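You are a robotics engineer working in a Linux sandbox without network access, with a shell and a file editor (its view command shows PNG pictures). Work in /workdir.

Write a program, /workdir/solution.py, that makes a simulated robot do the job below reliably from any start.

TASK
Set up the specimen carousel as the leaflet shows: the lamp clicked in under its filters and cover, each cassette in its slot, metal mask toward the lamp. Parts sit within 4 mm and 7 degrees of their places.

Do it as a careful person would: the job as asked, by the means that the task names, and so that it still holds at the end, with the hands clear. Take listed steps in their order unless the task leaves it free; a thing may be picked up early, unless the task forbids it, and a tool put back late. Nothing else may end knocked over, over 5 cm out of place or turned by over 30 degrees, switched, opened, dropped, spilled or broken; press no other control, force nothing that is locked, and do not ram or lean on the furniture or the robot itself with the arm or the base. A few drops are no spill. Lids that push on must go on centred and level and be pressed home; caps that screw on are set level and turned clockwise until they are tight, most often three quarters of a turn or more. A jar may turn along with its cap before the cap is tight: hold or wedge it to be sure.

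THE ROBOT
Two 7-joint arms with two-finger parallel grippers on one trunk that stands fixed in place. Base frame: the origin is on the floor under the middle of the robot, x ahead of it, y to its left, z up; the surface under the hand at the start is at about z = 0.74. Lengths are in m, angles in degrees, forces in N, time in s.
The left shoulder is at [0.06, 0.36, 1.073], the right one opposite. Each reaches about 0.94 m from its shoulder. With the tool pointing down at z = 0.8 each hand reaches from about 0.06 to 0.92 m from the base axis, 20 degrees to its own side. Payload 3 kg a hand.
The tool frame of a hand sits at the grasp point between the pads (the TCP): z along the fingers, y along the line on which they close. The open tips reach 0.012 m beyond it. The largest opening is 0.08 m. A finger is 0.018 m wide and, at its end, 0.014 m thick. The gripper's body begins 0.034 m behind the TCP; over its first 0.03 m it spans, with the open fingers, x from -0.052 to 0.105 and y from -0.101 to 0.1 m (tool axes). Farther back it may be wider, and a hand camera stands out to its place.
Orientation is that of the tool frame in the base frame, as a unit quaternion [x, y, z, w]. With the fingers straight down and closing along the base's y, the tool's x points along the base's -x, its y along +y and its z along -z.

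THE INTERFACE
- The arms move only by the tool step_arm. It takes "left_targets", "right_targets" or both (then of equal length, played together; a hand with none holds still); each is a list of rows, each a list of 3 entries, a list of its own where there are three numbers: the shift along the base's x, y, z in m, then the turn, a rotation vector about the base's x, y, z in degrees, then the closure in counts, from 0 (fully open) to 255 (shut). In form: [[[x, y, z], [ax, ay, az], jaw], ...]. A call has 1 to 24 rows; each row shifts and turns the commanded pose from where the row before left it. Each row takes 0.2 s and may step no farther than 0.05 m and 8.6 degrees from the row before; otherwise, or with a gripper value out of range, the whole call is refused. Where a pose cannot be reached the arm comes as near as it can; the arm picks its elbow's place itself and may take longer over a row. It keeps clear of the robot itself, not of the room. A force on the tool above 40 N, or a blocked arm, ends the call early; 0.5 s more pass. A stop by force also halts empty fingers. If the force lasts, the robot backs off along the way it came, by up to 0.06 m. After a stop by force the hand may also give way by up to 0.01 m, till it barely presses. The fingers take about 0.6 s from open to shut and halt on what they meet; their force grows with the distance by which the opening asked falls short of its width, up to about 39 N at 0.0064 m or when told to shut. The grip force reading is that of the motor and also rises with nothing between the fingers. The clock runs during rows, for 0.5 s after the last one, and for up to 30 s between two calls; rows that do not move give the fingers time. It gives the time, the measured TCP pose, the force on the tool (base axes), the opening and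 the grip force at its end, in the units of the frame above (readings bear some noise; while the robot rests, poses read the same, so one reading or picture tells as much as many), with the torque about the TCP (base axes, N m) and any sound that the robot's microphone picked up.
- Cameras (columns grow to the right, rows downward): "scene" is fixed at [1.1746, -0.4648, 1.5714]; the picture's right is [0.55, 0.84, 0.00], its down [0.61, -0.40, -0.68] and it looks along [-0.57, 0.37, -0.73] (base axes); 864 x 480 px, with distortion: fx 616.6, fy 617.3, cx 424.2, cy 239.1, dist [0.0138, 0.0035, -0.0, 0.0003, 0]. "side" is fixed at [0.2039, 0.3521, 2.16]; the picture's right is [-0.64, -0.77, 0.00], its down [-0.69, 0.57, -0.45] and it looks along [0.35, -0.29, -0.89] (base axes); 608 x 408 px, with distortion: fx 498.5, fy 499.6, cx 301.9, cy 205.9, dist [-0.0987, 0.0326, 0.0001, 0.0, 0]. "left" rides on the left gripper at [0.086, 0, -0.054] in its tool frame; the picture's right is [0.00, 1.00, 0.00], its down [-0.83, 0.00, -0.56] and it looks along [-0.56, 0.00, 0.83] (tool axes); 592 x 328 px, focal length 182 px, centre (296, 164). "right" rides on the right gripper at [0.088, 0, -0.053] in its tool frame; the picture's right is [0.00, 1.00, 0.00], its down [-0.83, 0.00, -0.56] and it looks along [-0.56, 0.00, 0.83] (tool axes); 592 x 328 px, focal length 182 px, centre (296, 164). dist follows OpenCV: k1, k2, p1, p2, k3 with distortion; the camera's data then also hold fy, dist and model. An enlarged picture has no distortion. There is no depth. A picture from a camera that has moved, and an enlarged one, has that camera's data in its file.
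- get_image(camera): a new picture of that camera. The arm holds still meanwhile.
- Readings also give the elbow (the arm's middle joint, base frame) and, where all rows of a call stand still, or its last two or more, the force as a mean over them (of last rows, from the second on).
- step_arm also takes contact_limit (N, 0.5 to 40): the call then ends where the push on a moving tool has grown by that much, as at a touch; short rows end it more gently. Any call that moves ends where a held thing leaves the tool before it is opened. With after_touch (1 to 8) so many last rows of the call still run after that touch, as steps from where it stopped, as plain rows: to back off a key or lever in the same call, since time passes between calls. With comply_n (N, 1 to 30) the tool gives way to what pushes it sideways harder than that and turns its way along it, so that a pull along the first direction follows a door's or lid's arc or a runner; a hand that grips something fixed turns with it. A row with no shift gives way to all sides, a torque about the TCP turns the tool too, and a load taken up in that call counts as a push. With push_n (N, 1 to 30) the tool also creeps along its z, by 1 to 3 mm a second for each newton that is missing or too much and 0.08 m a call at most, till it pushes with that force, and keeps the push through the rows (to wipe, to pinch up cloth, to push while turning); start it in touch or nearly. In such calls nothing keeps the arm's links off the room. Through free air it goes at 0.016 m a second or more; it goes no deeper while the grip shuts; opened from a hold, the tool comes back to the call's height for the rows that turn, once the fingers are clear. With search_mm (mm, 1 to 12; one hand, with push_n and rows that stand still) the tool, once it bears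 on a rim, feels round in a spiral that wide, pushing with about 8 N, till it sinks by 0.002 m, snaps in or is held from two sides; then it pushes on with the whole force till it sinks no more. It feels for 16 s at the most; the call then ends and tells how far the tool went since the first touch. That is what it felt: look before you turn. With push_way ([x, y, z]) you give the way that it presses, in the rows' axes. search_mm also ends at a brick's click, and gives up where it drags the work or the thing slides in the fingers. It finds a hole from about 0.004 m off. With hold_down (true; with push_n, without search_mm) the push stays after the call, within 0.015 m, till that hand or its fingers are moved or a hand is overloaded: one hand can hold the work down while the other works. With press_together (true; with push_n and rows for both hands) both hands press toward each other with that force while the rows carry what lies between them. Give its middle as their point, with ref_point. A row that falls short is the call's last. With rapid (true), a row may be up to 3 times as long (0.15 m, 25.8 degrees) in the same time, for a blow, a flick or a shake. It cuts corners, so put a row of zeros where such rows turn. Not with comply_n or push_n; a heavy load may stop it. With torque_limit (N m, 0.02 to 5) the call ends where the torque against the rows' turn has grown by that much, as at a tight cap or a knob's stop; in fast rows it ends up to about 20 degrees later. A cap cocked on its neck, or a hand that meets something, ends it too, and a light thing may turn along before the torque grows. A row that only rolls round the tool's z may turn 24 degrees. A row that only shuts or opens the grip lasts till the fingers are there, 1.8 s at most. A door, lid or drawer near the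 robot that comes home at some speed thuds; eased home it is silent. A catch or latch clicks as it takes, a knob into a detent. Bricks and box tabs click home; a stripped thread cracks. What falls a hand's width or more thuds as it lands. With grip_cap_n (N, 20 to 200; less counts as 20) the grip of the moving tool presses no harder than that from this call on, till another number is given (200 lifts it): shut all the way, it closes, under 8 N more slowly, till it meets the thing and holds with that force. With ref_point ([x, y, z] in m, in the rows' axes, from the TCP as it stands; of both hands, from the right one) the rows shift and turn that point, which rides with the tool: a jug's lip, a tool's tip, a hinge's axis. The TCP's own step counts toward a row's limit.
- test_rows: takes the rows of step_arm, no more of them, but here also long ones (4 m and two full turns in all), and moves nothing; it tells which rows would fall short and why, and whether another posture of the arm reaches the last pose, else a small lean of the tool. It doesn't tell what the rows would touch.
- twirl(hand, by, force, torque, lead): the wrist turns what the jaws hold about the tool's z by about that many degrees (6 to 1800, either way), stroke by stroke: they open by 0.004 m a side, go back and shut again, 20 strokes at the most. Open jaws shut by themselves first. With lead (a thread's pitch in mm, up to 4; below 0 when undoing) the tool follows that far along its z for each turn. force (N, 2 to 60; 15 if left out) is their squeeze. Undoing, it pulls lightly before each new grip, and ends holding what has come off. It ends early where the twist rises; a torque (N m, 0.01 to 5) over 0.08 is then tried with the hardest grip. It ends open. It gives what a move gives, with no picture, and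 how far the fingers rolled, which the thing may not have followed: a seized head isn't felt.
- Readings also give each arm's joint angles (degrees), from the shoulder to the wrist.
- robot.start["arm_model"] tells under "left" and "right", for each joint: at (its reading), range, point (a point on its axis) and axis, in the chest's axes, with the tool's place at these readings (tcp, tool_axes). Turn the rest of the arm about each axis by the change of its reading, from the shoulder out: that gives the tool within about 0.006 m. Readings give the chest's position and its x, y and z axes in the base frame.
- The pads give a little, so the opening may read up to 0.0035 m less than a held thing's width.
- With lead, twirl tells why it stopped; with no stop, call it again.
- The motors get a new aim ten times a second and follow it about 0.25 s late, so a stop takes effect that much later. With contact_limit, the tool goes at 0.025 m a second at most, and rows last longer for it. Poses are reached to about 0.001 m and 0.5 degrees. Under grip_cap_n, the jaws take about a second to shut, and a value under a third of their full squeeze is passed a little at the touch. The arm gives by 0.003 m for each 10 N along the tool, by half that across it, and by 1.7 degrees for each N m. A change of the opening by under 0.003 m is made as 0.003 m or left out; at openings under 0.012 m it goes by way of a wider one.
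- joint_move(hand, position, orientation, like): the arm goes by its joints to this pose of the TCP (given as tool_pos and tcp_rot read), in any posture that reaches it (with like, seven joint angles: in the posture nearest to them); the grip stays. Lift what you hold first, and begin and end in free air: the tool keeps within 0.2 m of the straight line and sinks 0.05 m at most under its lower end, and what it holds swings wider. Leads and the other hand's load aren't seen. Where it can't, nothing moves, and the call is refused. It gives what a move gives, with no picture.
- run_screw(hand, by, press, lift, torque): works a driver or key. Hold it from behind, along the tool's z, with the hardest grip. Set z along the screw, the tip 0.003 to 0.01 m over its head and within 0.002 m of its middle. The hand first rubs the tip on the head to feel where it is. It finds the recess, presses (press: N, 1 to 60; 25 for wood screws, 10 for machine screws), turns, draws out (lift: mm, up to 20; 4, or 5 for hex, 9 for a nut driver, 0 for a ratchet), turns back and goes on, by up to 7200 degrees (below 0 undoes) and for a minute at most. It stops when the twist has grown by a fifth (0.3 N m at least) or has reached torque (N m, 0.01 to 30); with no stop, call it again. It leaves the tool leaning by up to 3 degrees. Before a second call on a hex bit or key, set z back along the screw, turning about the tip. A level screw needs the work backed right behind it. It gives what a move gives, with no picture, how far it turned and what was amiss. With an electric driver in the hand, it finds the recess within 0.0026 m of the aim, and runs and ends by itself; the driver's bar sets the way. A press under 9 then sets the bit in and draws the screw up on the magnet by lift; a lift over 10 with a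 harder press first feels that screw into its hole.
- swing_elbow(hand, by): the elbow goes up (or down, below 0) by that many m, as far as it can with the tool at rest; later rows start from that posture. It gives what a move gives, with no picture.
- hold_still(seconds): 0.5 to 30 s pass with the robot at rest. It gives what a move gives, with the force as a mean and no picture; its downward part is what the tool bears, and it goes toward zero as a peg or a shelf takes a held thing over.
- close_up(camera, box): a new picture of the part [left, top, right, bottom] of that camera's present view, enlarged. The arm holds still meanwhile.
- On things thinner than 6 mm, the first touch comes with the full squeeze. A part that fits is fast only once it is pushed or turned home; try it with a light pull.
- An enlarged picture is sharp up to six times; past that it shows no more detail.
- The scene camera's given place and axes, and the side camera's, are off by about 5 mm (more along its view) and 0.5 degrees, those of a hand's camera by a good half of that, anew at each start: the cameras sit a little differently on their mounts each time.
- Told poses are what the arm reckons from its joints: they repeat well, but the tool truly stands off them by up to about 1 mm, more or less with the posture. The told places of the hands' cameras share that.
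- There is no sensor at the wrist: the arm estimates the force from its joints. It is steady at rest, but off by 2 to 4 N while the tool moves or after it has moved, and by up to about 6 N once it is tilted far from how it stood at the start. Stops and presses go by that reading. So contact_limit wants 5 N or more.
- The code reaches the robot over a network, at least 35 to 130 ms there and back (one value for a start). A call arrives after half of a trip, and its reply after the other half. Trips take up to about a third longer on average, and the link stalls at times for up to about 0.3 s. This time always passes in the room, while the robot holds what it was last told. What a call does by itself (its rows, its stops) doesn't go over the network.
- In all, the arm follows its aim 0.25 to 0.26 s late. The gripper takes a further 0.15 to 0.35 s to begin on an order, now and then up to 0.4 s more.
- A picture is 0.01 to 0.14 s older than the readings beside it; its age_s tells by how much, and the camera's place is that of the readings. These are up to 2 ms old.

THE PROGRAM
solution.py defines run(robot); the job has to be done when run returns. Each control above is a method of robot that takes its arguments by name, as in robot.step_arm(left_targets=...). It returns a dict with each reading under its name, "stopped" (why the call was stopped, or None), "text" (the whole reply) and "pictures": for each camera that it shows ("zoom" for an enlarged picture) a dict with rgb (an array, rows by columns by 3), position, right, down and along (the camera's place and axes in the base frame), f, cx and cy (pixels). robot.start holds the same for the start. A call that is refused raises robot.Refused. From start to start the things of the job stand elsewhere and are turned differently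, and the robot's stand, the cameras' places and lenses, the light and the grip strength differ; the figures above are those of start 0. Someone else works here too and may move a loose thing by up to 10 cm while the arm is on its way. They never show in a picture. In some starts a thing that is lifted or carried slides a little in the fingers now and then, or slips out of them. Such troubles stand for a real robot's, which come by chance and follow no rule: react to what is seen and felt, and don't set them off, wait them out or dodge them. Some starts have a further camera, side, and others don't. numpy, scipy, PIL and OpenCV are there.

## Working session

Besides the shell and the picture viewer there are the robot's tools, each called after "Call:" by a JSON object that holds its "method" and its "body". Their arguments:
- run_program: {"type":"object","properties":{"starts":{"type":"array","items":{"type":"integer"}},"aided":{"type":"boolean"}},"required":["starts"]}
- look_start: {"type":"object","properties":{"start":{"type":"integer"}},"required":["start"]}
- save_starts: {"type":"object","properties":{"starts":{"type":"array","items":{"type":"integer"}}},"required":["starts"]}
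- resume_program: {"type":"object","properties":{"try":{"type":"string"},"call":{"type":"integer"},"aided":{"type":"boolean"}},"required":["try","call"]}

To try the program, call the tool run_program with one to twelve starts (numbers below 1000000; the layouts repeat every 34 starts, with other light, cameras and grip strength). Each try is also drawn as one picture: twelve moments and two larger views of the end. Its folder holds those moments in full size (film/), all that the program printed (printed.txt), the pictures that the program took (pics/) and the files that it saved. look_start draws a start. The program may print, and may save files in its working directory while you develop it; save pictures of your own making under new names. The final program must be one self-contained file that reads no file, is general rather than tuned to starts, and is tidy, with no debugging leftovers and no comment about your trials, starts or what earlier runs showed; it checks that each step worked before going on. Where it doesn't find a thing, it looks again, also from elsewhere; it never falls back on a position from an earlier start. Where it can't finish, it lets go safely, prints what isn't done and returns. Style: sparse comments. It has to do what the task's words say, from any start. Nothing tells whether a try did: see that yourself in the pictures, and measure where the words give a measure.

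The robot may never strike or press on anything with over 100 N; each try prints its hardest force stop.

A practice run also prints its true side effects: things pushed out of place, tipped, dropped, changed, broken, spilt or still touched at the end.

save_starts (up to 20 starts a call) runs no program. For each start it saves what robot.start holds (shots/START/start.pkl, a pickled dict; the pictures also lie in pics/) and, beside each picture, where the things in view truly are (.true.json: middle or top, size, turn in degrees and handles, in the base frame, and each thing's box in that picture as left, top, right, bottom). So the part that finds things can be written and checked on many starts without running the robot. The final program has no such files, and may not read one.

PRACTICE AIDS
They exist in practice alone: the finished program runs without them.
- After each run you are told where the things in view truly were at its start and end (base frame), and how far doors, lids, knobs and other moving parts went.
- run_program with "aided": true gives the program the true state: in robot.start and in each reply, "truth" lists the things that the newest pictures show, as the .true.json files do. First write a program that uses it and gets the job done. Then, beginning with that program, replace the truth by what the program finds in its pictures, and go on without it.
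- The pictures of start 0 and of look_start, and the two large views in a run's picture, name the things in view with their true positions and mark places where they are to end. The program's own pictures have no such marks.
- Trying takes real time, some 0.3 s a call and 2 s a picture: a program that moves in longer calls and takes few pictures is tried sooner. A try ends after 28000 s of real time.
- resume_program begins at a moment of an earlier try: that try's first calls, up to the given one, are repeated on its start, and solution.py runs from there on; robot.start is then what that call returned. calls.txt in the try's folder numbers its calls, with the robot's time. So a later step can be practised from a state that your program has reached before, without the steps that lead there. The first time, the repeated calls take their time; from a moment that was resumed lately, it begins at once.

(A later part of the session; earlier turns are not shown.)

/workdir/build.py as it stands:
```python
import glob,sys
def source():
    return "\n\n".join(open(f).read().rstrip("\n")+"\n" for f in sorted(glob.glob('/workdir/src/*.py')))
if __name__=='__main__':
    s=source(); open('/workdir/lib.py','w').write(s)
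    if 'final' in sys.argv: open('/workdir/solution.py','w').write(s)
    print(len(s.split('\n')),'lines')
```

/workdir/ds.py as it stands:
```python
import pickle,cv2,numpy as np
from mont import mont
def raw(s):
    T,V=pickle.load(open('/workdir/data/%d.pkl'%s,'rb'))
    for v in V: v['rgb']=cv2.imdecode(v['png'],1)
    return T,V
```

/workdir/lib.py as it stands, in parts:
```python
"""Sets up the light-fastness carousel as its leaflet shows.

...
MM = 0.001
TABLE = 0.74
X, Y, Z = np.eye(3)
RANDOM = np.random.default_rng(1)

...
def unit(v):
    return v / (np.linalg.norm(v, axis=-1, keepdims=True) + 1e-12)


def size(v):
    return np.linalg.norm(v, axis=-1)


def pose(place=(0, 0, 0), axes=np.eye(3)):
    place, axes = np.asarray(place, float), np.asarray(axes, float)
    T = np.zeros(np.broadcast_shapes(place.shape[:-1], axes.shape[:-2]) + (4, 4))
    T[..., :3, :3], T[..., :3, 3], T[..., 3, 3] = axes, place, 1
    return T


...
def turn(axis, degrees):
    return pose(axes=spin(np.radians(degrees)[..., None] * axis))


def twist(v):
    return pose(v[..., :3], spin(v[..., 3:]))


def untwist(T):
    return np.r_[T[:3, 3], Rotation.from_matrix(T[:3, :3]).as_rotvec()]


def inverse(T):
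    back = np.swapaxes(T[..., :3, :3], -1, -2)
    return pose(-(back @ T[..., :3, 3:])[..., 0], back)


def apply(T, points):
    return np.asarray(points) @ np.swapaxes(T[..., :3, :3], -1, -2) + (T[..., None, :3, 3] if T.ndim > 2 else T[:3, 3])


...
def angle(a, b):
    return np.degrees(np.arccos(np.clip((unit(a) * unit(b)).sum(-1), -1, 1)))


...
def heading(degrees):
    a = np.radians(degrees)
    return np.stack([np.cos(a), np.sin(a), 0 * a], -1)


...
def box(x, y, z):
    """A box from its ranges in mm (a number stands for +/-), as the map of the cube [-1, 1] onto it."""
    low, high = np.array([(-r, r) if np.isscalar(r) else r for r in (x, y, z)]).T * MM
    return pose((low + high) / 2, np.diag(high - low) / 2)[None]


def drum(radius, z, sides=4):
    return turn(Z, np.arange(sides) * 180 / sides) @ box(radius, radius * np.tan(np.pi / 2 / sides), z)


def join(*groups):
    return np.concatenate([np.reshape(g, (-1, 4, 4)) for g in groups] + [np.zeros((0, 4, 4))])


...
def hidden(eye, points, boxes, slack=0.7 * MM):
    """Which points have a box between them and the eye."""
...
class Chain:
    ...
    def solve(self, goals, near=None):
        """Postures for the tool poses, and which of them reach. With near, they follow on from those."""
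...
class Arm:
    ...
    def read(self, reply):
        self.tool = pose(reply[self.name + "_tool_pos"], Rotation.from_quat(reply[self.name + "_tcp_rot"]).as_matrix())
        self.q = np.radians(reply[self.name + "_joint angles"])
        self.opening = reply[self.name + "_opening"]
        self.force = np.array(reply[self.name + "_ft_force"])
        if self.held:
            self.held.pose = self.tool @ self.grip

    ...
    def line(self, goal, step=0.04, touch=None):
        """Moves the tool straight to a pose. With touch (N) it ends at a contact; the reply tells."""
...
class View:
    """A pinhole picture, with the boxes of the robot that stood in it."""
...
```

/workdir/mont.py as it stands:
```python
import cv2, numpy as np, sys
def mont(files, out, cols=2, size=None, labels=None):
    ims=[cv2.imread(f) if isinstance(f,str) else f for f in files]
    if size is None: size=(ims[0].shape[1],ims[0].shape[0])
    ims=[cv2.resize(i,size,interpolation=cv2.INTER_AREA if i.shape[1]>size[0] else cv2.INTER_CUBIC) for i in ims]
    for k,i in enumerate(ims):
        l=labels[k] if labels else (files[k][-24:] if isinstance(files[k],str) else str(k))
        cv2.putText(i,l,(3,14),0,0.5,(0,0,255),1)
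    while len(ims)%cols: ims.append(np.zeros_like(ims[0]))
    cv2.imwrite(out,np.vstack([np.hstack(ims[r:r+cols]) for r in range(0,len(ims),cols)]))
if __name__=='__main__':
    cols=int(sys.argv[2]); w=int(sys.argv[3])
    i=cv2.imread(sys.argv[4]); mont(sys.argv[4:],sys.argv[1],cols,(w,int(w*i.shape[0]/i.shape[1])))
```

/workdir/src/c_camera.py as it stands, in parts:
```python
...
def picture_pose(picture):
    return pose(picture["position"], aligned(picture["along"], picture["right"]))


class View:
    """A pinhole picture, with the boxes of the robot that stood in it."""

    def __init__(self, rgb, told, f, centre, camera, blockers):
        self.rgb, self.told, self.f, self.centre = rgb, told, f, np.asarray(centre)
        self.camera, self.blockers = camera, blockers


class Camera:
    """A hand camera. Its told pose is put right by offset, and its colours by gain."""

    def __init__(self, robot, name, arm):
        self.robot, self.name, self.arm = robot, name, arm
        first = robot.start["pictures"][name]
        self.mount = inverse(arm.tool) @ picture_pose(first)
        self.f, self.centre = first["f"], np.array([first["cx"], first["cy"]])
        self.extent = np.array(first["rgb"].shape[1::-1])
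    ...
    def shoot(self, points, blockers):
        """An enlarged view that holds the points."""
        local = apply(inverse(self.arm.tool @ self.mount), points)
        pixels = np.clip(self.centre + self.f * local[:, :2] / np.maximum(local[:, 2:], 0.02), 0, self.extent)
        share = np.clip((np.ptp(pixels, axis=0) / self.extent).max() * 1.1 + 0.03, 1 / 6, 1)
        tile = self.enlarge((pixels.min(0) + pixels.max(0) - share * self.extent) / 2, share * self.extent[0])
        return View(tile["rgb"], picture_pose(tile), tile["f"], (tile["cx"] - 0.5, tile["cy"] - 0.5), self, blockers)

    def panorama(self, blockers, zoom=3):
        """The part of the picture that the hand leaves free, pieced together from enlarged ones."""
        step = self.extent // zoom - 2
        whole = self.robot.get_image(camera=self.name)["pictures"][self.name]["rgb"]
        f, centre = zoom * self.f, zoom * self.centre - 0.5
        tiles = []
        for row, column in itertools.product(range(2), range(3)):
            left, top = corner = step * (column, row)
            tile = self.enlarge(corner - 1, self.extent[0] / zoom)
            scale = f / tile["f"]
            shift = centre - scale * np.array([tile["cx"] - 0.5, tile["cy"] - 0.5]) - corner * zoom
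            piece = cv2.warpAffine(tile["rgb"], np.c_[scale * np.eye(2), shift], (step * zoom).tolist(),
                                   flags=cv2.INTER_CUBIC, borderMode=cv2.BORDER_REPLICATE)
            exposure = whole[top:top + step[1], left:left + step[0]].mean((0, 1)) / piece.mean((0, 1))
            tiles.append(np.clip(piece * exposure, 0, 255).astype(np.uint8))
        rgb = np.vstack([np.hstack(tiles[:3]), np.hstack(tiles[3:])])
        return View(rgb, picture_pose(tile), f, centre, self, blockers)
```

```bash
cd /workdir
cat >> ds.py <<'EOF'
import lib as L
class Cam:
    def __init__(s,n): s.name=n; s.offset=np.eye(4); s.gain=np.ones(3)
def load(s):
    T,V=raw(s); cams={n:Cam(n) for n in('left','right')}; out=[]
    for v in V:
        w=L.View(v['rgb'],v['told'],v['f'],v['centre'],cams[v['cam']],v['blockers'],*([v.get('range',0.42 if v['tag']=='survey' else 0.24)] if L.View.__init__.__code__.co_argcount>7 else []))
        w.tag=v['tag']; w.tool=v['tool']; out.append(w)
    return T,out,cams
def plane(v,P,w,h,res):
    u,vv=np.meshgrid(np.arange(-w,w,res),-np.arange(-h,h,res)); X=L.apply(P,np.c_[u.ravel(),vv.ravel(),0*u.ravel()])
    l=L.apply(L.inverse(v.told@v.camera.offset),X); p=(v.centre+v.f*l[:,:2]/l[:,2:]).reshape(*u.shape,2).astype(np.float32)
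    return cv2.remap(v.rgb,p[...,0],p[...,1],cv2.INTER_CUBIC)[...,::-1].copy()
EOF
python3 -c "
from ds import *
T,V,c=load(2); S=[v for v in V if v.tag=='survey']
P=L.pose([0.615,0.16,0.76])@L.turn(L.Z,78)
ims=[plane(v,P,0.15,0.15,0.0005) for v in S[:3]]
for im in ims:
    for k in range(0,601,100): cv2.line(im,(k,0),(k,8),(0,0,255)); cv2.line(im,(0,k),(8,k),(0,0,255))
mont(ims,'v/a.png',3)
"
python3 - <<'EOF'
import json,glob,numpy as np
for f in sorted(glob.glob('/workdir/runs/009_start2/pics/0[01]*.json'))[4:20]:
    j=json.load(open(f)); print(f[-14:],j.get('position'),j.get('along'))
EOF
```

```text
/003_left.json [0.5972, 0.0456, 1.1696] [0.1061, 0.6106, -0.7849]
/005_zoom.json [0.5972, 0.0457, 1.1696] [0.1062, 0.6104, -0.785]
/006_zoom.json [0.5972, 0.0457, 1.1696] [0.1063, 0.6103, -0.7851]
/007_zoom.json [0.5972, 0.0457, 1.1697] [0.1063, 0.6103, -0.7851]
/008_zoom.json [0.5972, 0.0457, 1.1697] [0.1064, 0.6102, -0.7851]
/009_zoom.json [0.5972, 0.0457, 1.1697] [0.1064, 0.6102, -0.7851]
/010_zoom.json [0.5972, 0.0457, 1.1697] [0.1064, 0.6102, -0.7851]
/012_left.json [0.4433, 0.2308, 1.1699] [0.6162, -0.0033, -0.7876]
/013_zoom.json [0.4433, 0.2308, 1.1699] [0.616, -0.0029, -0.7877]
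/014_zoom.json [0.4434, 0.2308, 1.1699] [0.616, -0.0026, -0.7877]
/015_zoom.json [0.4434, 0.2307, 1.1699] [0.616, -0.0025, -0.7877]
/016_zoom.json [0.4434, 0.2307, 1.1699] [0.616, -0.0025, -0.7877]
/017_zoom.json [0.4434, 0.2307, 1.1699] [0.6159, -0.0024, -0.7878]
/018_zoom.json [0.4434, 0.2307, 1.1699] [0.6159, -0.0025, -0.7878]
```

View /workdir/v/a.png

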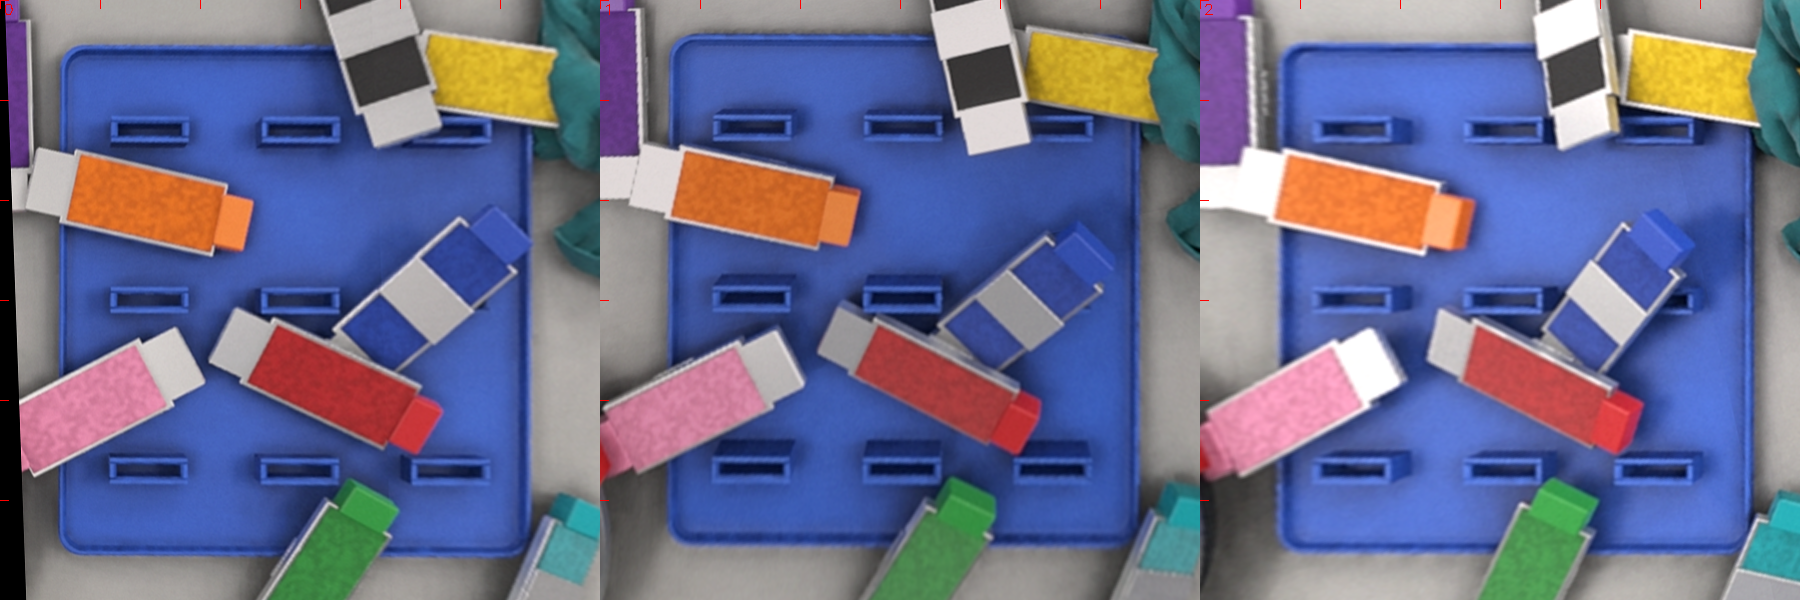

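```bash
cd /workdir; python3 -c "
from ds import *
ims=[]
T,V,c=load(9); S=[v for v in V if v.tag=='survey']
Lf=L.pose([0.89,0.255,0.74])@L.turn(L.Z,-90)
P=Lf@L.pose([0,-0.0965,0])@L.turn(L.X,60)@L.pose([0,0.15,0])
for v in (S[0],S[1],S[2],S[5]): ims.append(plane(v,P,0.25,0.18,0.001))
P=Lf
for v in (S[5],S[7]): ims.append(plane(v,P,0.25,0.18,0.001))
for im in ims:
    for k in range(0,501,50): cv2.line(im,(k,0),(k,8),(0,0,255)); cv2.line(im,(0,k+30),(8,k+30),(0,0,255))
mont(ims,'v/a.png',3)
"
```

```text
(no output)
```

View /workdir/v/a.png

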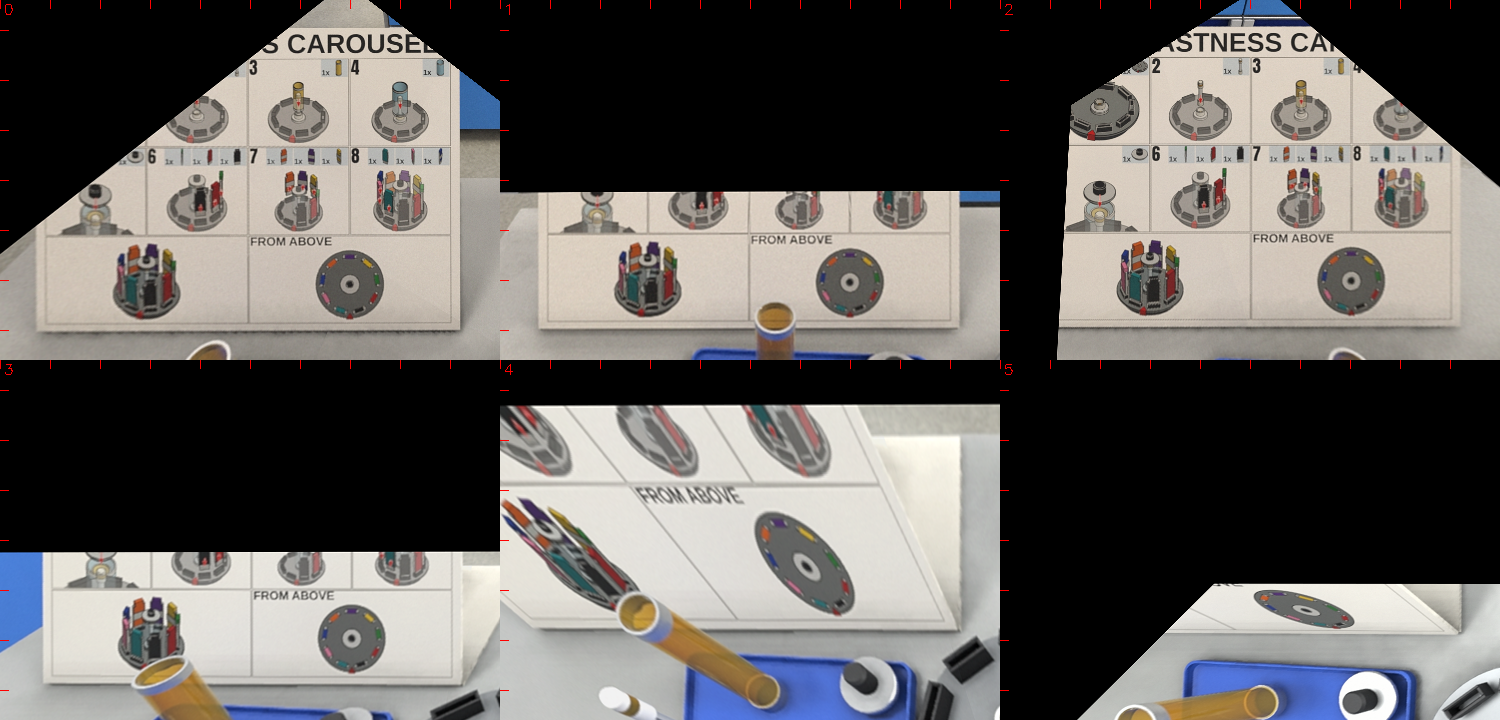

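```bash
cd /workdir
mv src/c_camera.py src/d_camera.py
cat > src/c_shapes.py <<'EOF'
# ---------------------------------------------------------------- colours and shapes

# hue (degrees), saturation and value of each paint, as corners of a trapezoid
ANY = (-2, -1, 400, 401)
PAINTS = {
    "red": ((340, 349, 368, 375), (0.35, 0.55, 2, 3), (0.15, 0.25, 2, 3)),
    "orange": ((8, 14, 32, 38), (0.35, 0.55, 2, 3), (0.3, 0.45, 2, 3)),
    "yellow": ((36, 42, 58, 70), (0.3, 0.5, 2, 3), (0.25, 0.4, 2, 3)),
    "green": ((85, 100, 145, 160), (0.15, 0.35, 2, 3), (0.1, 0.18, 2, 3)),
    "teal": ((160, 172, 192, 202), (0.2, 0.4, 2, 3), (0.12, 0.22, 2, 3)),
    "blue": ((208, 217, 238, 248), (0.3, 0.48, 2, 3), (0.08, 0.16, 2, 3)),
    "purple": ((248, 260, 290, 305), (0.2, 0.4, 2, 3), (0.1, 0.18, 2, 3)),
    "pink": ((305, 318, 345, 353), (0.12, 0.24, 0.6, 0.72), (0.3, 0.45, 2, 3)),
    "black": (ANY, (-2, -1, 0.3, 0.5), (-2, -1, 0.3, 0.45)),
    "ink": (ANY, (-2, -1, 0.15, 0.3), (-2, -1, 0.45, 0.62)),
    "metal": (ANY, (-2, -1, 0.16, 0.4), (0.25, 0.45, 2, 3)),
    "white": (ANY, (-2, -1, 0.14, 0.28), (0.45, 0.75, 2, 3)),
    "amber": ((10, 24, 48, 60), (0.15, 0.4, 2, 3), (0.12, 0.22, 2, 3)),
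    "sky": ((180, 192, 214, 222), (0.1, 0.25, 2, 3), (0.15, 0.3, 2, 3)),
}
PAINT = {name: k for k, name in enumerate(PAINTS)}


def paint_table():
    """How well each colour, at 6 bits a channel, matches each paint."""
    rgb = (np.indices((64, 64, 64)).reshape(3, 1, -1).T + 0.5) / 64
    hue, saturation, value = cv2.cvtColor(rgb.astype(np.float32), cv2.COLOR_RGB2HSV)[:, 0].T

    def band(x, corners):
        return np.interp(x, corners, [0, 1, 1, 0])

    return np.array([np.maximum(band(hue, h), band(hue + 360, h)) * band(saturation, s) * band(value, v)
                     for h, s, v in PAINTS.values()], np.float32)


MATCH = paint_table()


class Solid:
    """An upright prism of one paint: its boxes, and points along its edges with the two faces that meet there."""

    def __init__(self, paint, corners, z, boxes, spacing=3):
        self.paint, self.boxes = PAINT[paint], boxes
        corners = np.c_[corners, np.zeros(len(corners))]
        ends = np.roll(corners, -1, 0)
        normals = np.cross(unit(ends - corners), Z)
        rows = []

        def edge(a, b, first, second):
            count = max(1, int(size(b - a) / spacing))
            rows.extend([(a + (b - a) * (k + 0.5) / count) * MM, unit(b - a), first, second] for k in range(count))

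        for k, (a, b) in enumerate(zip(corners, ends)):
            edge(a + z[1] * Z, b + z[1] * Z, Z, normals[k])
            edge(a + z[0] * Z, b + z[0] * Z, -Z, normals[k])
            if z[1] - z[0] > 2:
                edge(a + z[0] * Z, a + z[1] * Z, normals[k - 1], normals[k])
        self.edges = np.array(rows)
        self.crease = np.zeros(len(rows), bool)

    def moved(self, T):
        self.boxes = T @ self.boxes
        self.edges = self.edges @ T[:3, :3].T
        self.edges[:, 0] += T[:3, 3]
        return self


def block(paint, x, y, z, **options):
    (x0, x1), (y0, y1) = [(-r, r) if np.isscalar(r) else r for r in (x, y)]
    return Solid(paint, [(x0, y0), (x1, y0), (x1, y1), (x0, y1)], z, box(x, y, z), **options)


def cylinder(paint, radius, z, **options):
    facets = int(np.clip(2 * radius, 24, 64))
    corners = radius * heading(np.arange(facets) * 360 / facets)[:, :2]
    return Solid(paint, corners, z, drum(radius * 0.93, z), **options)


def bore(paint, radius, z, way=1):
    """The rim of a round opening in a face that looks up (or down)."""
    rim = cylinder(paint, radius, (z, z))
    rim.edges = rim.edges[rim.edges[:, 2, 2] == way] * [[1], [1], [1], [-1]]
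    rim.crease, rim.boxes = np.ones(len(rim.edges), bool), join()
    return rim


def spots(paint, normal, x, y, z, weight=1):
    """Points (mm) where a paint shows, on a face with that normal (zero: from all sides)."""
    points = np.array(list(itertools.product(*map(np.atleast_1d, (x, y, z)))), float) * MM
    return paint, points, np.broadcast_to(normal, points.shape), weight


def ring_spots(paint, radius, z, count=6, outward=0, up=0, start=0, weight=1):
    ways = heading(start + np.arange(count) * 360 / count)
    points = np.concatenate([radius * ways + height * Z for height in np.atleast_1d(z)]) * MM
    return paint, points, np.tile(outward * ways + up * Z, (np.size(z), 1)), weight


def placed(T, group):
    paint, points, normals, weight = group
    return paint, apply(T, points), normals @ T[:3, :3].T, weight


class Shape:
    """Solids for the fine fit, and groups of spots for the search. The first group's paint gives it away."""

    def __init__(self, solids, groups, rests, height):
        self.boxes = join(*[s.boxes for s in solids])
        self.edges = np.concatenate([s.edges for s in solids])
        self.crease = np.concatenate([s.crease for s in solids])
        self.paints = np.concatenate([np.full(len(s.edges), s.paint) for s in solids])
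        self.groups, self.rests, self.height = groups, rests, height * MM
        self.middle = Z * self.height / 2
        self.corners = apply(self.boxes, np.array(list(itertools.product((-1, 1), repeat=3)))).reshape(-1, 3)
        self.radius = size(self.corners - self.middle).max()


# ways to rest: share, tilt of the z axis, spread of that tilt (degrees), range of the middle's height (mm)
def cassette_shape(colour):
    solids = [block("metal", 3, 15, (0, 19)), block("metal", 3, 19, (19, 97)),
              block(colour, (3, 4), 17, (22, 96)), block(colour, (-4, -3), 17, (22, 96)),
              block("metal", (3, 5.5), 19, (46.5, 70.5)), block(colour, 6, 13, (96, 112))]
    back, front = -X, X
    groups = [[spots(colour, back, -4, (-13, 0, 13), (26, 40, 53, 65, 78, 91)),
               spots(colour, front, 4, (-13, 0, 13), (26, 42, 75, 91), 1.5),
               spots(colour, 0 * X, 0, (-9, 9), 106, 1.5)],
              [spots("metal", back, -3, (-18, 18), (25, 47, 69, 92)), spots("metal", front, 3, (-18, 18), (30, 88)),
               spots("metal", front, 5.5, (-10, 10), (51, 66)), spots("metal", 0 * X, 0, (-10, 0, 10), (4, 16))]]
    return Shape(solids, groups, [(0.68, 90, 9, (6, 28)), (0.14, 0, 3, (58, 63)), (0.18, 60, 35, (15, 70))], 112)


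def filter_shape(colour, radius, height):
    solids = [cylinder(colour, radius - 0.5, (7, height - 7)),
              cylinder("metal", radius, (0, 7)), bore("metal", radius - 2.8, 0, -1),
              cylinder("metal", radius, (height - 7, height)), bore("metal", radius - 2.8, height)]
    groups = [[ring_spots(colour, radius * 0.8, np.linspace(14, height - 20, 4), 6)],
              [ring_spots("metal", radius - 1.4, height, 12, up=1), ring_spots("metal", radius - 1.4, 0, 12, up=-1),
               ring_spots("metal", radius, (3.5, height - 3.5), 8, outward=1, weight=0.5)]]
    return Shape(solids, groups, [(0.7, 0, 1, height / 2 + np.array([0, 6])), (0.1, 180, 1, (height / 2,) * 2),
                                  (0.2, 90, 6, (radius, radius + 10))], height)


def lamp_shape():
    solids = [cylinder("white", 9, (0, 22)), cylinder("white", 7.5, (86, 92)), cylinder("amber", 7.5, (81, 86)),
              cylinder("white", 7.5, (76, 81))]
    groups = [[ring_spots("white", 4.5, 90, 5), ring_spots("white", 6, 20, 5), ring_spots("white", 5, 78, 4, 1)],
              [ring_spots("amber", 7.5, 83.5, 10, outward=1)]]
    shape = Shape(solids, groups[::-1], [(0.7, 0, 1, (50, 52)), (0.3, 90, 6, (9, 20))], 92)
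    shape.boxes = join(shape.boxes, drum(5, (22, 76), 2))
    return shape


def cover_shape():
    solids = [cylinder("metal", 21.5, (0, 8)), cylinder("metal", 27, (8, 12)), cylinder("black", 11, (12, 28))]
    groups = [[ring_spots("black", 8, (20, 27), 6)], [ring_spots("metal", 23.5, 12, 12, up=1)]]
    return Shape(solids, groups, [(0.8, 0, 3, (14, 20)), (0.2, 120, 40, (14, 28))], 28)


SLOT_RADIUS = 76
SLOTS = [turn(Z, 20 + 40 * k) @ pose((SLOT_RADIUS * MM, 0, 0)) for k in range(9)]


def carousel_shape():
    solids = [block("black", 6.5, 19, (34, 50)).moved(T) for T in SLOTS]
    solids += [cylinder("metal", 93.5, (28, 34), spacing=8), cylinder("white", 12.5, (42, 58)),
               cylinder("metal", 20.7, (34, 42))]
    groups = [[spots("red", 0 * X, (87, 93), (-3, 3), 38)],
              [placed(T, spots("black", 0 * X, 0, (-14, 0, 14), 46)) for T in SLOTS],
              [ring_spots("metal", 50, 34, 9), ring_spots("metal", 79, 36, 9), ring_spots("metal", 11, 58, 4)]]
    shape = Shape(solids, groups, [(1, 0, 0, (29, 29))], 58)
    shape.boxes = join(shape.boxes, drum(75, (0, 28)))
    return shape


RACK_SLOTS = [pose((x * MM, y * MM, 0)) for x in (-75, 0, 75) for y in (-85, 0, 85)]


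def rack_shape():
    solids = [block("blue", 120, 130, (0, 5), spacing=8)]
    inside = [(x, y) for x in (-113, 113) for y in range(-110, 111, 44)]
    inside += [(x, y) for y in (-123, 123) for x in range(-100, 101, 40)]
    groups = [[spots("blue", 0 * X, x, y, 5) for x, y in inside],
              [spots("metal", 0 * X, x * 1.12, y * 1.11, 3) for x, y in inside]]
    shape = Shape(solids, groups, [(1, 0, 0, (10, 10))], 20)
    rims = [turn(Z, a) @ box(x, (y - 3, y), (0, 9)) for a, x, y in ((0, 120, 130), (90, 130, 120), (180, 120, 130),
                                                                    (270, 130, 120))]
    shape.boxes = join(shape.boxes, *rims, *[T @ box(19.5, 7, (5, 20)) for T in RACK_SLOTS])
    return shape


def leaflet_shape():
    board = pose((0, -96.5 * MM, 0)) @ turn(X, 60)
    plan, view = board @ pose((0.1, 0.047, 0)), board @ pose((-0.103, 0.045, 0))
    solids = [block("metal", 210, (0, 301), (-2, 0), spacing=12).moved(board),
              cylinder("ink", 33.5, (0, 0.2)).moved(plan)]
    ink = [placed(plan, ring_spots("ink", 20, 0, 8, up=1)), placed(view, ring_spots("ink", 22, 0, 6, up=1)),
           placed(board, spots("ink", Z, (-175, -150, -125), 207, 0))]
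    paper = [placed(plan, ring_spots("metal", 42, 0, 8, up=1)), placed(view, ring_spots("metal", 50, 0, 6, up=1)),
             placed(board, spots("metal", Z, (-180, -30, 25, 180), (20, 70), 0))]
    shape = Shape(solids, [ink, paper], [(1, 0, 0, (132, 132))], 264)
    shape.boxes = join(board @ box(212, (0, 303), (-45, 2)), box(212, (-50, 98), (0, 60)),
                       box(212, (0, 70), (0, 170)))
    return shape


class Part:
    def __init__(self, name, shape):
        self.name, self.shape = name, shape
        self.pose, self.sure, self.seated = None, False, False

    @property
    def middle(self):
        return apply(self.pose, self.shape.middle)

    @property
    def boxes(self):
        return join() if self.pose is None else self.pose @ self.shape.boxes
EOF
python3 - <<'EOF'
p='/workdir/src/d_camera.py'
s=open(p).read()
a=s.index("class View:"); b=s.index("class Camera:")
s=s[:a]+'''def colour_codes(rgb):
    level = np.minimum(rgb, 255).astype(np.int32) >> 2
    return level[..., 0] << 12 | level[..., 1] << 6 | level[..., 2]


class View:
    """A pinhole picture of things about `distance` away, with the boxes of the robot that stood in it."""

    def __init__(self, rgb, told, f, centre, camera, blockers, distance):
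        self.rgb, self.told, self.f, self.centre = rgb, told, f, np.asarray(centre)
        self.camera, self.blockers = camera, blockers
        self.shrink = min(1, distance / f / (1.1 * MM))
        self.maps, self.codes = {}, None

    @property
    def pose(self):
        return self.told @ self.camera.offset

    @property
    def eye(self):
        return self.pose[:3, 3]

    def project(self, points):
        local = (points - self.eye) @ self.pose[:3, :3]
        return self.centre + self.f * local[..., :2] / np.maximum(local[..., 2:], 1e-3)

    def holds(self, pixels, border=2):
        return ((pixels > border) & (pixels < np.array(self.rgb.shape[1::-1]) - 1 - border)).all(-1)

    def rays(self, pixels):
        return np.c_[(pixels - self.centre) / self.f, np.ones(len(pixels))] @ self.pose[:3, :3].T

    def colours(self, pixels):
        u, v = np.float32(pixels[..., 0]), np.float32(pixels[..., 1])
        return cv2.remap(self.rgb, u, v, cv2.INTER_LINEAR, borderMode=cv2.BORDER_REPLICATE) * self.camera.gain

    def paint_map(self, paint):
        """Where a paint shows, softened and at about a millimetre a pixel."""
        if self.codes is None:
            small = cv2.resize(self.rgb, None, fx=self.shrink, fy=self.shrink, interpolation=cv2.INTER_AREA)
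            self.codes = colour_codes(small * np.float32(self.camera.gain))
        if paint not in self.maps:
            match = MATCH[PAINT[paint]][self.codes]
            if paint in ("metal", "white", "amber"):
                match = cv2.dilate(match, np.ones((3, 3)))
            self.maps[paint] = np.uint8(255 * cv2.GaussianBlur(match, (0, 0), 1.2))
        return self.maps[paint]

    def cover(self, boxes):
        """Which pixels of the paint maps these boxes take up."""
        mask = np.zeros(self.paint_map("metal").shape, np.uint8)
        for corners in apply(boxes, CUBE):
            if ((corners - self.eye) @ self.pose[:3, 2]).min() > 0.01:
                pixels = np.clip((self.project(corners) + 0.5) * self.shrink - 0.5, -2e4, 2e4)
                cv2.fillConvexPoly(mask, cv2.convexHull(np.int32(np.round(pixels))), 1)
        return mask > 0


'''+s[b:]
s=s.replace('''        return View(tile["rgb"], picture_pose(tile), tile["f"], (tile["cx"] - 0.5, tile["cy"] - 0.5), self, blockers)''','''        return View(tile["rgb"], picture_pose(tile), tile["f"], (tile["cx"] - 0.5, tile["cy"] - 0.5), self, blockers,
                    local[:, 2].mean())''')
s=s.replace("self, blockers)\n","self, blockers, 0.42)\n") if False else s.replace("f, centre, self, blockers)","f, centre, self, blockers, 0.42)")
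s+='''
    def balance(self, views):
        """Sets the gain so that the table is grey."""
        grid = np.array(list(itertools.product(np.arange(0.3, 0.9, 0.01), np.arange(-0.5, 0.5, 0.01), [TABLE])))
        self.gain = np.ones(3)
        seen = np.concatenate([v.colours(v.project(grid)[None])[0][v.holds(v.project(grid))] for v in views]) + 1
        tint = seen / seen.mean(1, keepdims=True)
        grey = np.median(tint[(np.ptp(tint, axis=1) < 0.4) & (seen.mean(1) > 70)], 0)
        self.gain = 1 / grey
'''
open(p,'w').write(s)
p='/workdir/src/a_geometry.py'
s=open(p).read()
s=s.replace("RANDOM = np","CUBE = np.array(list(itertools.product((-1, 1), repeat=3)))\nRANDOM = np")
open(p,'w').write(s)
p='/workdir/src/c_shapes.py'
s=open(p).read()
s=s.replace("np.array(list(itertools.product((-1, 1), repeat=3)))","CUBE")
open(p,'w').write(s)
EOF
cat > src/e_vision.py <<'EOF'
# ---------------------------------------------------------------- finding and measuring

AREA = np.array([[0.2, -0.75], [1.1, 0.75]])


class Judge:
    """Scores poses of a shape by how its spots land on their paints. What known things cover counts half."""

    def __init__(self, shape, views, known):
        self.views = views
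        rows = [(g, *row) for g, group in enumerate(shape.groups) for row in group]
        names = sorted({row[1] for row in rows})
        self.points, self.normals = (np.float32(np.concatenate([row[k] for row in rows])) for k in (2, 3))
        group, self.layer, weight = np.concatenate(
            [[(g, names.index(paint), w)] * len(points) for g, paint, points, _, w in rows]).T
        self.layer = self.layer.astype(np.int32)
        self.weights = np.float32((group[:, None] == np.arange(len(shape.groups))) * weight[:, None])
        self.maps = []
        for view in views:
            covered = np.uint8(110 * view.cover(join(known, view.blockers)))
            self.maps.append(np.array([np.maximum(view.paint_map(name), covered) for name in names]))

    def __call__(self, poses, only=None):
        hits = np.zeros((len(poses), self.weights.shape[1]), np.float32)
        seen = hits + 0.15 * self.weights.sum(0)
        for view, maps in zip(self.views, self.maps):
            if only not in (None, view):
                continue
            T = np.float32(inverse(view.pose) @ poses)
            x, y, z = (T[:, k, :3] @ self.points.T + T[:, k, 3:] for k in range(3))
            eye = inverse(T)[:, :3, 3].astype(np.float32)
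            facing = unit(eye) @ self.normals.T + np.float32(size(self.normals) == 0)
            centre, f = np.float32((view.centre + 0.5) * view.shrink), np.float32(view.f * view.shrink)
            z = f / np.maximum(z, 0.01)
            u, v = (x * z + centre[0]).astype(np.int32), (y * z + centre[1]).astype(np.int32)
            _, height, width = maps.shape
            weight = np.clip(2.5 * facing - 0.25, 0, 1) * ((u > 0) & (u < width) & (v > 0) & (v < height))
            found = maps.take((self.layer * height + v) * width + u, mode="clip")
            hits += (found * weight) @ self.weights / 255
            seen += weight @ self.weights
        return np.prod(hits / seen + 0.05, axis=1) ** (1 / hits.shape[1])


def guesses(shape, view, count):
    """Poses at rest that put a spot of the shape's telling paint on a pixel of that paint."""
    paint = shape.groups[0][0][0]
    found = view.paint_map(paint)
    rows, columns = np.nonzero(found > 150)
    rays = view.rays((np.c_[columns, rows] + 0.5) / view.shrink - 0.5)
    ground = view.eye + rays * (TABLE + 0.02 - view.eye[2]) / np.minimum(rays[:, 2:], -1e-3)
    chance = ((ground[:, :2] > AREA[0]) & (ground[:, :2] < AREA[1])).all(1) * 1.0
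    if not chance.any():
        return join()
    chance /= cv2.blur(found, (31, 31))[rows, columns] + 30.0
    chance *= cv2.blur(view.paint_map("metal"), (31, 31))[rows, columns] + 10.0
    rays = rays[RANDOM.choice(len(rays), count, p=chance / chance.sum())]
    kinds = RANDOM.choice(len(shape.rests), count, p=[rest[0] for rest in shape.rests])
    tilt, spread, low, high = np.array([(t, s, *h) for _, t, s, h in shape.rests], float)[kinds].T
    roll = 180 * RANDOM.integers(2, size=count) + 1.5 * spread * RANDOM.normal(size=count)
    poses = turn(Z, 360 * RANDOM.random(count)) @ turn(Y, tilt + spread * RANDOM.normal(size=count)) @ turn(Z, roll)
    points = np.concatenate([row[1] for row in shape.groups[0]])
    lever = (poses[:, :3, :3] @ (points[RANDOM.integers(len(points), size=count)] - shape.middle)[..., None])[..., 0]
    height = TABLE + RANDOM.uniform(low, high) * MM + lever[:, 2]
    middle = view.eye + rays * ((height - view.eye[2]) / rays[:, 2])[:, None] - lever
    poses[:, :3, 3] = middle - poses[:, :3, :3] @ shape.middle
    return poses


def distinct(shape, poses, scores, count, gap=0.012):
    """The best poses, leaving out those close to a better one."""
    marks = apply(poses, shape.middle + [(0, 0, shape.height / 2), (0, 0, -shape.height / 2), (0.01, 0, 0)])
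    order, kept = np.argsort(-scores)[:3000], []
    while len(order) and len(kept) < count:
        kept.append(order[0])
        order = order[size(marks[order] - marks[order[0]]).max(1) > gap]
    return poses[kept], scores[kept]


def climb(shape, judge, poses, steps, tries=20):
    """Improves each pose by random steps of the given sizes (m)."""
    upright = len(shape.rests) == 1
    freedom = np.array([1, 1, 0, 0, 0, 1] if upright else [1, 1, 0.7, 1.5, 1.5, 1]) / ([1] * 3 + [shape.radius] * 3)
    for step in steps:
        moves = RANDOM.normal(size=(len(poses), tries, 6)) * freedom * step
        moves *= RANDOM.random(moves.shape) < 0.6
        moves[:, 0] = 0
        middles = pose(apply(poses, shape.middle[None]))
        trials = middles @ twist(moves) @ inverse(middles) @ poses[:, None]
        if not upright:
            trials[:, 1] = poses @ turn(Z, 180)
            lowest = (trials[..., 2, :3] @ shape.corners.T).min(-1) + trials[..., 2, 3]
            trials[..., 2, 3] += np.maximum(0, TABLE - 3 * MM - lowest)
        scores = judge(trials.reshape(-1, 4, 4)).reshape(-1, tries)
        poses = trials[np.arange(len(poses)), scores.argmax(1)]
    return poses, scores.max(1)


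def search(shape, views, known, count=6000, keep=4):
    """The few likeliest poses of a shape, with their scores."""
    judge = Judge(shape, views, known)
    poses = [join()]
    for view in views:
        tried = guesses(shape, view, count)
        poses.append(tried[np.argsort(-judge(tried, view))[:count // 15]])
    poses = join(*poses)
    if not len(poses):
        return poses, np.zeros(0)
    poses, scores = distinct(shape, poses, judge(poses), 40)
    poses, scores = distinct(shape, *climb(shape, judge, poses, np.array([8, 6, 5, 4, 4, 3]) * MM), 10)
    return distinct(shape, *climb(shape, judge, poses, np.array([4, 3, 3, 2, 2, 1.5, 1, 1]) * MM, 40), keep)


def outline(shape, at, view, known):
    """The points of a shape's edges that the view shows, the outward normals there, and their paints."""
    points, tangent, first, second = np.swapaxes(shape.edges, 0, 1)
    ray = apply(inverse(at), view.eye) - points
    a, b = (first * ray).sum(1), (second * ray).sum(1)
    keep = np.where(shape.crease, a > 0, a * b < 0)
    normal = unit(np.cross(tangent, ray))[keep]
    normal *= np.sign((normal * (first * ~shape.crease[:, None] + second)[keep]).sum(1))[:, None]
    points, normal, crease = apply(at, points[keep]), normal @ at[:3, :3].T, shape.crease[keep]
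    shown = view.holds(view.project(points), 4)
    others = join(known, view.blockers)
    if shown.any():
        way = unit(points[shown].mean(0) - view.eye)
        off_ray = size(np.cross(others[:, :3, 3] - view.eye, way)) - np.linalg.norm(others[:, :3, :3], axis=(1, 2))
        others = others[off_ray < size(np.cross(points[shown] - view.eye, way)).max()]
        shown[shown] = ~(hidden(view.eye, (points + 0.3 * MM * normal)[shown], at @ shape.boxes) & ~crease[shown]
                         | hidden(view.eye, points[shown], others, 1.5 * MM))
    return points[shown], normal[shown], shape.paints[keep][shown]


def edges_near(view, points, normals, paints, reach):
    """How far along each normal the picture has an edge of that paint, how good it is, and a pixel's size."""
    pixels = view.project(points)
    across = (view.project(points + 1e-4 * normals) - pixels) / 1e-4
    grain = np.maximum(1 / size(across), 0.15 * MM)
    half = int(np.ceil(max(reach / np.median(grain), 1.5) * 2))
    steps = np.arange(-half - 4, half + 5) / 2
    colours = view.colours(pixels[:, None] + (across * grain[:, None])[:, None] * steps[:, None])
    match = MATCH[paints[:, None], colour_codes(colours)]
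    slope = size(colours[:, 4:] - colours[:, :-4])
    before, here, after = slope[:, 1:-3], slope[:, 2:-2], slope[:, 3:-1]
    inside = np.maximum(match[:, :-8], match[:, 1:-7])
    good = ((here >= before) & (here > after)) * here ** 2 / (here ** 2 + 18 ** 2) * inside * (1 - 0.6 * match[:, 8:])
    best = np.arange(len(points)), (good * np.exp(-(2 * steps[4:-4] / half) ** 2)).argmax(1)
    peak = 0.5 * (after[best] - before[best]) / np.maximum(2 * here[best] - before[best] - after[best], 1e-6)
    return (steps[4:-4][best[1]] + np.clip(peak, -1, 1) / 2) * grain, good[best], grain


def rates(points, normals, frame):
    """How far the points move along their normals for a small twist in a frame."""
    normals = normals @ frame[:3, :3]
    return np.c_[normals, np.cross(apply(inverse(frame), points), normals)]


def spread(shift, swing):
    return np.r_[np.broadcast_to(shift, 3) * MM, np.radians(np.broadcast_to(swing, 3))]


FREE = spread(8, 10)
UPRIGHT = spread((10, 10, 0.1), (0.02, 0.02, 10))


class Fit:
    """A pose fitted to the edges in some views. Its prior is the given pose, give or take `leeway` in `frame`."""

    def __init__(self, shape, start, views, known, leeway=FREE, frame=None, reaches=(4, 3, 2, 1.2, 0.8), cameras=()):
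        frame = pose(apply(start, shape.middle)) if frame is None else frame
        stiffness = 1 / np.concatenate([leeway] + [spread(3, 0.4)] * len(cameras)) ** 2
        x = np.concatenate([np.zeros(6)] + [untwist(camera.offset) for camera in cameras])
        self.pose = start
        for reach in np.array(reaches) * MM:
            rows, misses, goods, grains = [np.zeros((0, len(x)))], [[]], [[]], [[]]
            for view in views:
                points, normals, paints = outline(shape, self.pose, view, known)
                if len(points):
                    miss, good, grain = edges_near(view, points, normals, paints, reach)
                    rows.append(np.hstack([rates(points, normals, frame)] + [
                        -rates(points, normals, view.pose) * (view.camera is camera) for camera in cameras]))
                    misses.append(miss), goods.append(good), grains.append(grain)
            J, miss, good, grain = map(np.concatenate, (rows, misses, goods, grains))
            step = np.zeros(len(x))
            for width in (1, 0.5, 0.3, 0.3):
                noise = grain + 0.3 * MM
                weight = good / noise ** 2 / (1 + ((miss - J @ step) / (width * reach + 0.3 * grain)) ** 2)
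                information = J.T @ (J * weight[:, None]) + np.diag(stiffness)
                step = np.linalg.solve(information, J.T @ (weight * miss) - stiffness * x)
            x += step
            self.pose = frame @ twist(x[:6]) @ inverse(frame) @ start
            for k, camera in enumerate(cameras):
                camera.offset = twist(x[6 * k + 6:6 * k + 12])
        self.count = len(miss)
        self.quality = (good * np.exp(-((miss - J @ step) / (0.35 * MM + 0.6 * grain)) ** 2)).sum() / (len(miss) + 15)
        self.doubt = np.sqrt(np.diag(np.linalg.inv(information)))[:6]
EOF
python3 build.py
cat > t_vis.py <<'EOF'
import sys,time
from ds import *
from lib import *
np.set_printoptions(precision=2,suppress=True,linewidth=170)
COL='black red green yellow purple orange blue pink teal'.split()
SH=[carousel_shape()]+[cassette_shape(c) for c in COL]+[filter_shape('amber',16,95),filter_shape('sky',25,113),cover_shape(),lamp_shape(),rack_shape(),leaflet_shape()]
NM=['carousel']+COL+['narrow','wide','cover','lamp','rack','leaflet']
def draw(v,items,crop=None,z=1,reach=0.001):
    im=cv2.resize(np.clip(v.rgb*v.camera.gain,0,255).astype(np.uint8)[...,::-1],None,fx=z,fy=z,interpolation=cv2.INTER_CUBIC)
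    for sh,P in items:
        p,n,pa=outline(sh,P,v,join())
        if not len(p): continue
        m,g,gr=edges_near(v,p,n,pa,reach)
        for u,gg,mm in zip(v.project(p),g,m):
            c=tuple(np.int32(np.round((u+0.5)*z-0.5)).tolist()); cv2.circle(im,c,1,(0,255,0) if gg>0.3 and abs(mm)<0.0007 else (0,0,255),-1)
    if crop is not None:
        u=(v.project(crop[0])*z).astype(int); r=int(crop[1]*z); im=cv2.copyMakeBorder(im,2000,2000,2000,2000,0)[u[1]+2000-r:u[1]+2000+r,u[0]+2000-r:u[0]+2000+r]
    return im
if __name__=='__main__':
  for s in map(int,sys.argv[1:]):
    T,V,cams=load(s); S=[v for v in V if v.tag=='survey']
    for c in cams.values(): Camera.balance(c,[v for v in S if v.camera is c]); 
    print('start',s,[c.gain for c in cams.values()])
    P={}
    for k,sh in enumerate(SH):
        t=time.time(); ps,sc=search(sh,S,join()); t1=time.time()-t
        if k==0:
            f=Fit(sh,ps[0],S+[v for v in V if v.tag=='carousel'],join(),UPRIGHT,reaches=(7,5,4,3,2,1.2,0.8),cameras=list(cams.values()))
            print([np.r_[untwist(c.offset)[:3]*1e3,np.degrees(untwist(c.offset)[3:])] for c in cams.values()],f.quality)
        fs=[Fit(sh,p,S,join(),UPRIGHT if len(sh.rests)==1 else FREE) for p in ps]
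        tr=np.array(T[k]['centre']) if k<14 else np.zeros(3)
        b=int(np.argmax([f.quality*x for f,x in zip(fs,sc)])); P[k]=fs[b].pose
        print('%-8s'%NM[k],sc,np.array([f.quality for f in fs]),b,((apply(P[k],sh.middle)-tr)*1e3).round(1),'tilt %.0f/%s'%(angle(P[k][:3,2],Z),T[k].get('tilt') if k<14 else ''),'%.1f %.1f'%(t1,time.time()-t-t1))
    pickle.dump((P,{n:(c.offset,c.gain) for n,c in cams.items()}),open('data/%d.fit'%s,'wb'))
EOF
python3 t_vis.py 2
```

```text
911 lines
start 2 [array([0.98, 1.  , 1.02]), array([0.94, 1.  , 1.06])]
[array([-1.54,  0.98,  2.2 ,  0.11,  0.15,  0.04]), array([-1.08, -0.32, -0.44,  0.01, -0.17,  0.3 ])] 0.6030209448311317
carousel [0.94 0.66 0.65 0.56] [0.65 0.06 0.05 0.03] 0 [ 0.  -1.4 -0. ] tilt 0/0 0.6 1.3
black    [0.84 0.84 0.79 0.79] [0.32 0.11 0.04 0.1 ] 0 [-5.4  0.8 -0.4] tilt 79/101 0.3 0.2
red      [0.97 0.83 0.76] [0.49 0.12 0.11] 0 [ 0.9  1.2 -0.4] tilt 87/86 0.3 0.2
green    [0.98 0.92 0.9  0.85] [0.42 0.27 0.42 0.09] 0 [ 0.9  0.1 -0.1] tilt 80/80 0.3 0.3
yellow   [0.76 0.72 0.72 0.72] [0.08 0.06 0.11 0.1 ] 2 [ -7.  -10.9  24.2] tilt 125/88 0.3 0.3
purple   [0.98 0.97 0.86 0.86] [0.43 0.31 0.28 0.14] 0 [0.4 1.3 0.1] tilt 90/89 0.4 0.3
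orange   [0.97 0.88 0.83 0.81] [0.51 0.31 0.12 0.13] 0 [ 0.6  1.4 -0.2] tilt 92/92 0.4 0.3
blue     [0.86 0.85 0.84 0.83] [0.14 0.24 0.14 0.13] 1 [ -45.  -136.3  -12.6] tilt 89/72 0.5 0.3
pink     [0.95 0.82 0.81 0.8 ] [0.46 0.28 0.28 0.31] 0 [ 0.4  0.8 -0.2] tilt 94/94 0.4 0.3
teal     [0.94 0.83 0.82 0.82] [0.32 0.06 0.05 0.05] 0 [ 0.7  0.9 -1.1] tilt 90/90 0.4 0.3
narrow   [0.81 0.8  0.8  0.8 ] [0.12 0.21 0.1  0.1 ] 1 [-110.6  407.2  -36. ] tilt 89/0 0.4 0.2
wide     [0.68 0.68 0.67 0.67] [0.28 0.29 0.12 0.29] 1 [-0.8  0.3  0.4] tilt 1/0 0.4 0.3
cover    [0.96 0.96 0.96 0.96] [0.08 0.12 0.08 0.1 ] 1 [190.8 160.5  15.5] tilt 51/0 0.3 0.2
lamp     [0.91 0.78 0.78 0.78] [0.33 0.04 0.06 0.07] 0 [-1.3  0.7 -0.9] tilt 0/0 0.3 0.2
rack     [0.9  0.9  0.79 0.79] [0.47 0.47 0.4  0.41] 0 [ 619.  -359.7  750.1] tilt 0/ 0.4 0.2
leaflet  [0.96 0.92 0.88 0.87] [0.   0.   0.   0.04] 3 [1065.9  644.8  872. ] tilt 0/ 0.4 0.1
```

```bash
cd /workdir; cat > t_show.py <<'EOF'
from t_vis import *
s=int(sys.argv[1]); T,V,cams=load(s); P,cal=pickle.load(open('data/%d.fit'%s,'rb'))
for n,c in cams.items(): c.offset,c.gain=cal[n]
ims=[]
for k in [NM.index(a) for a in sys.argv[2:]]:
    m=apply(P[k],SH[k].middle)
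    vs=[v for v in V if v.holds(v.project(m),20) and v.tag!='leaflet']
    vs.sort(key=lambda v:(v.tag=='survey',size(v.eye-m)))
    for v in (vs[:1]+[v for v in vs if v.tag=='survey'][:3]+vs*3)[:4]:
        z=170/(SH[k].radius*v.f/((m-v.eye)@v.pose[:3,2])); z=min(z,4)
        ims.append(draw(v,[(SH[k],P[k])],(m,190/z),z))
mont(ims,'v/a.png',4,(380,380))
EOF
python3 t_show.py 2 black red blue wide
```

```text
(no output)
```

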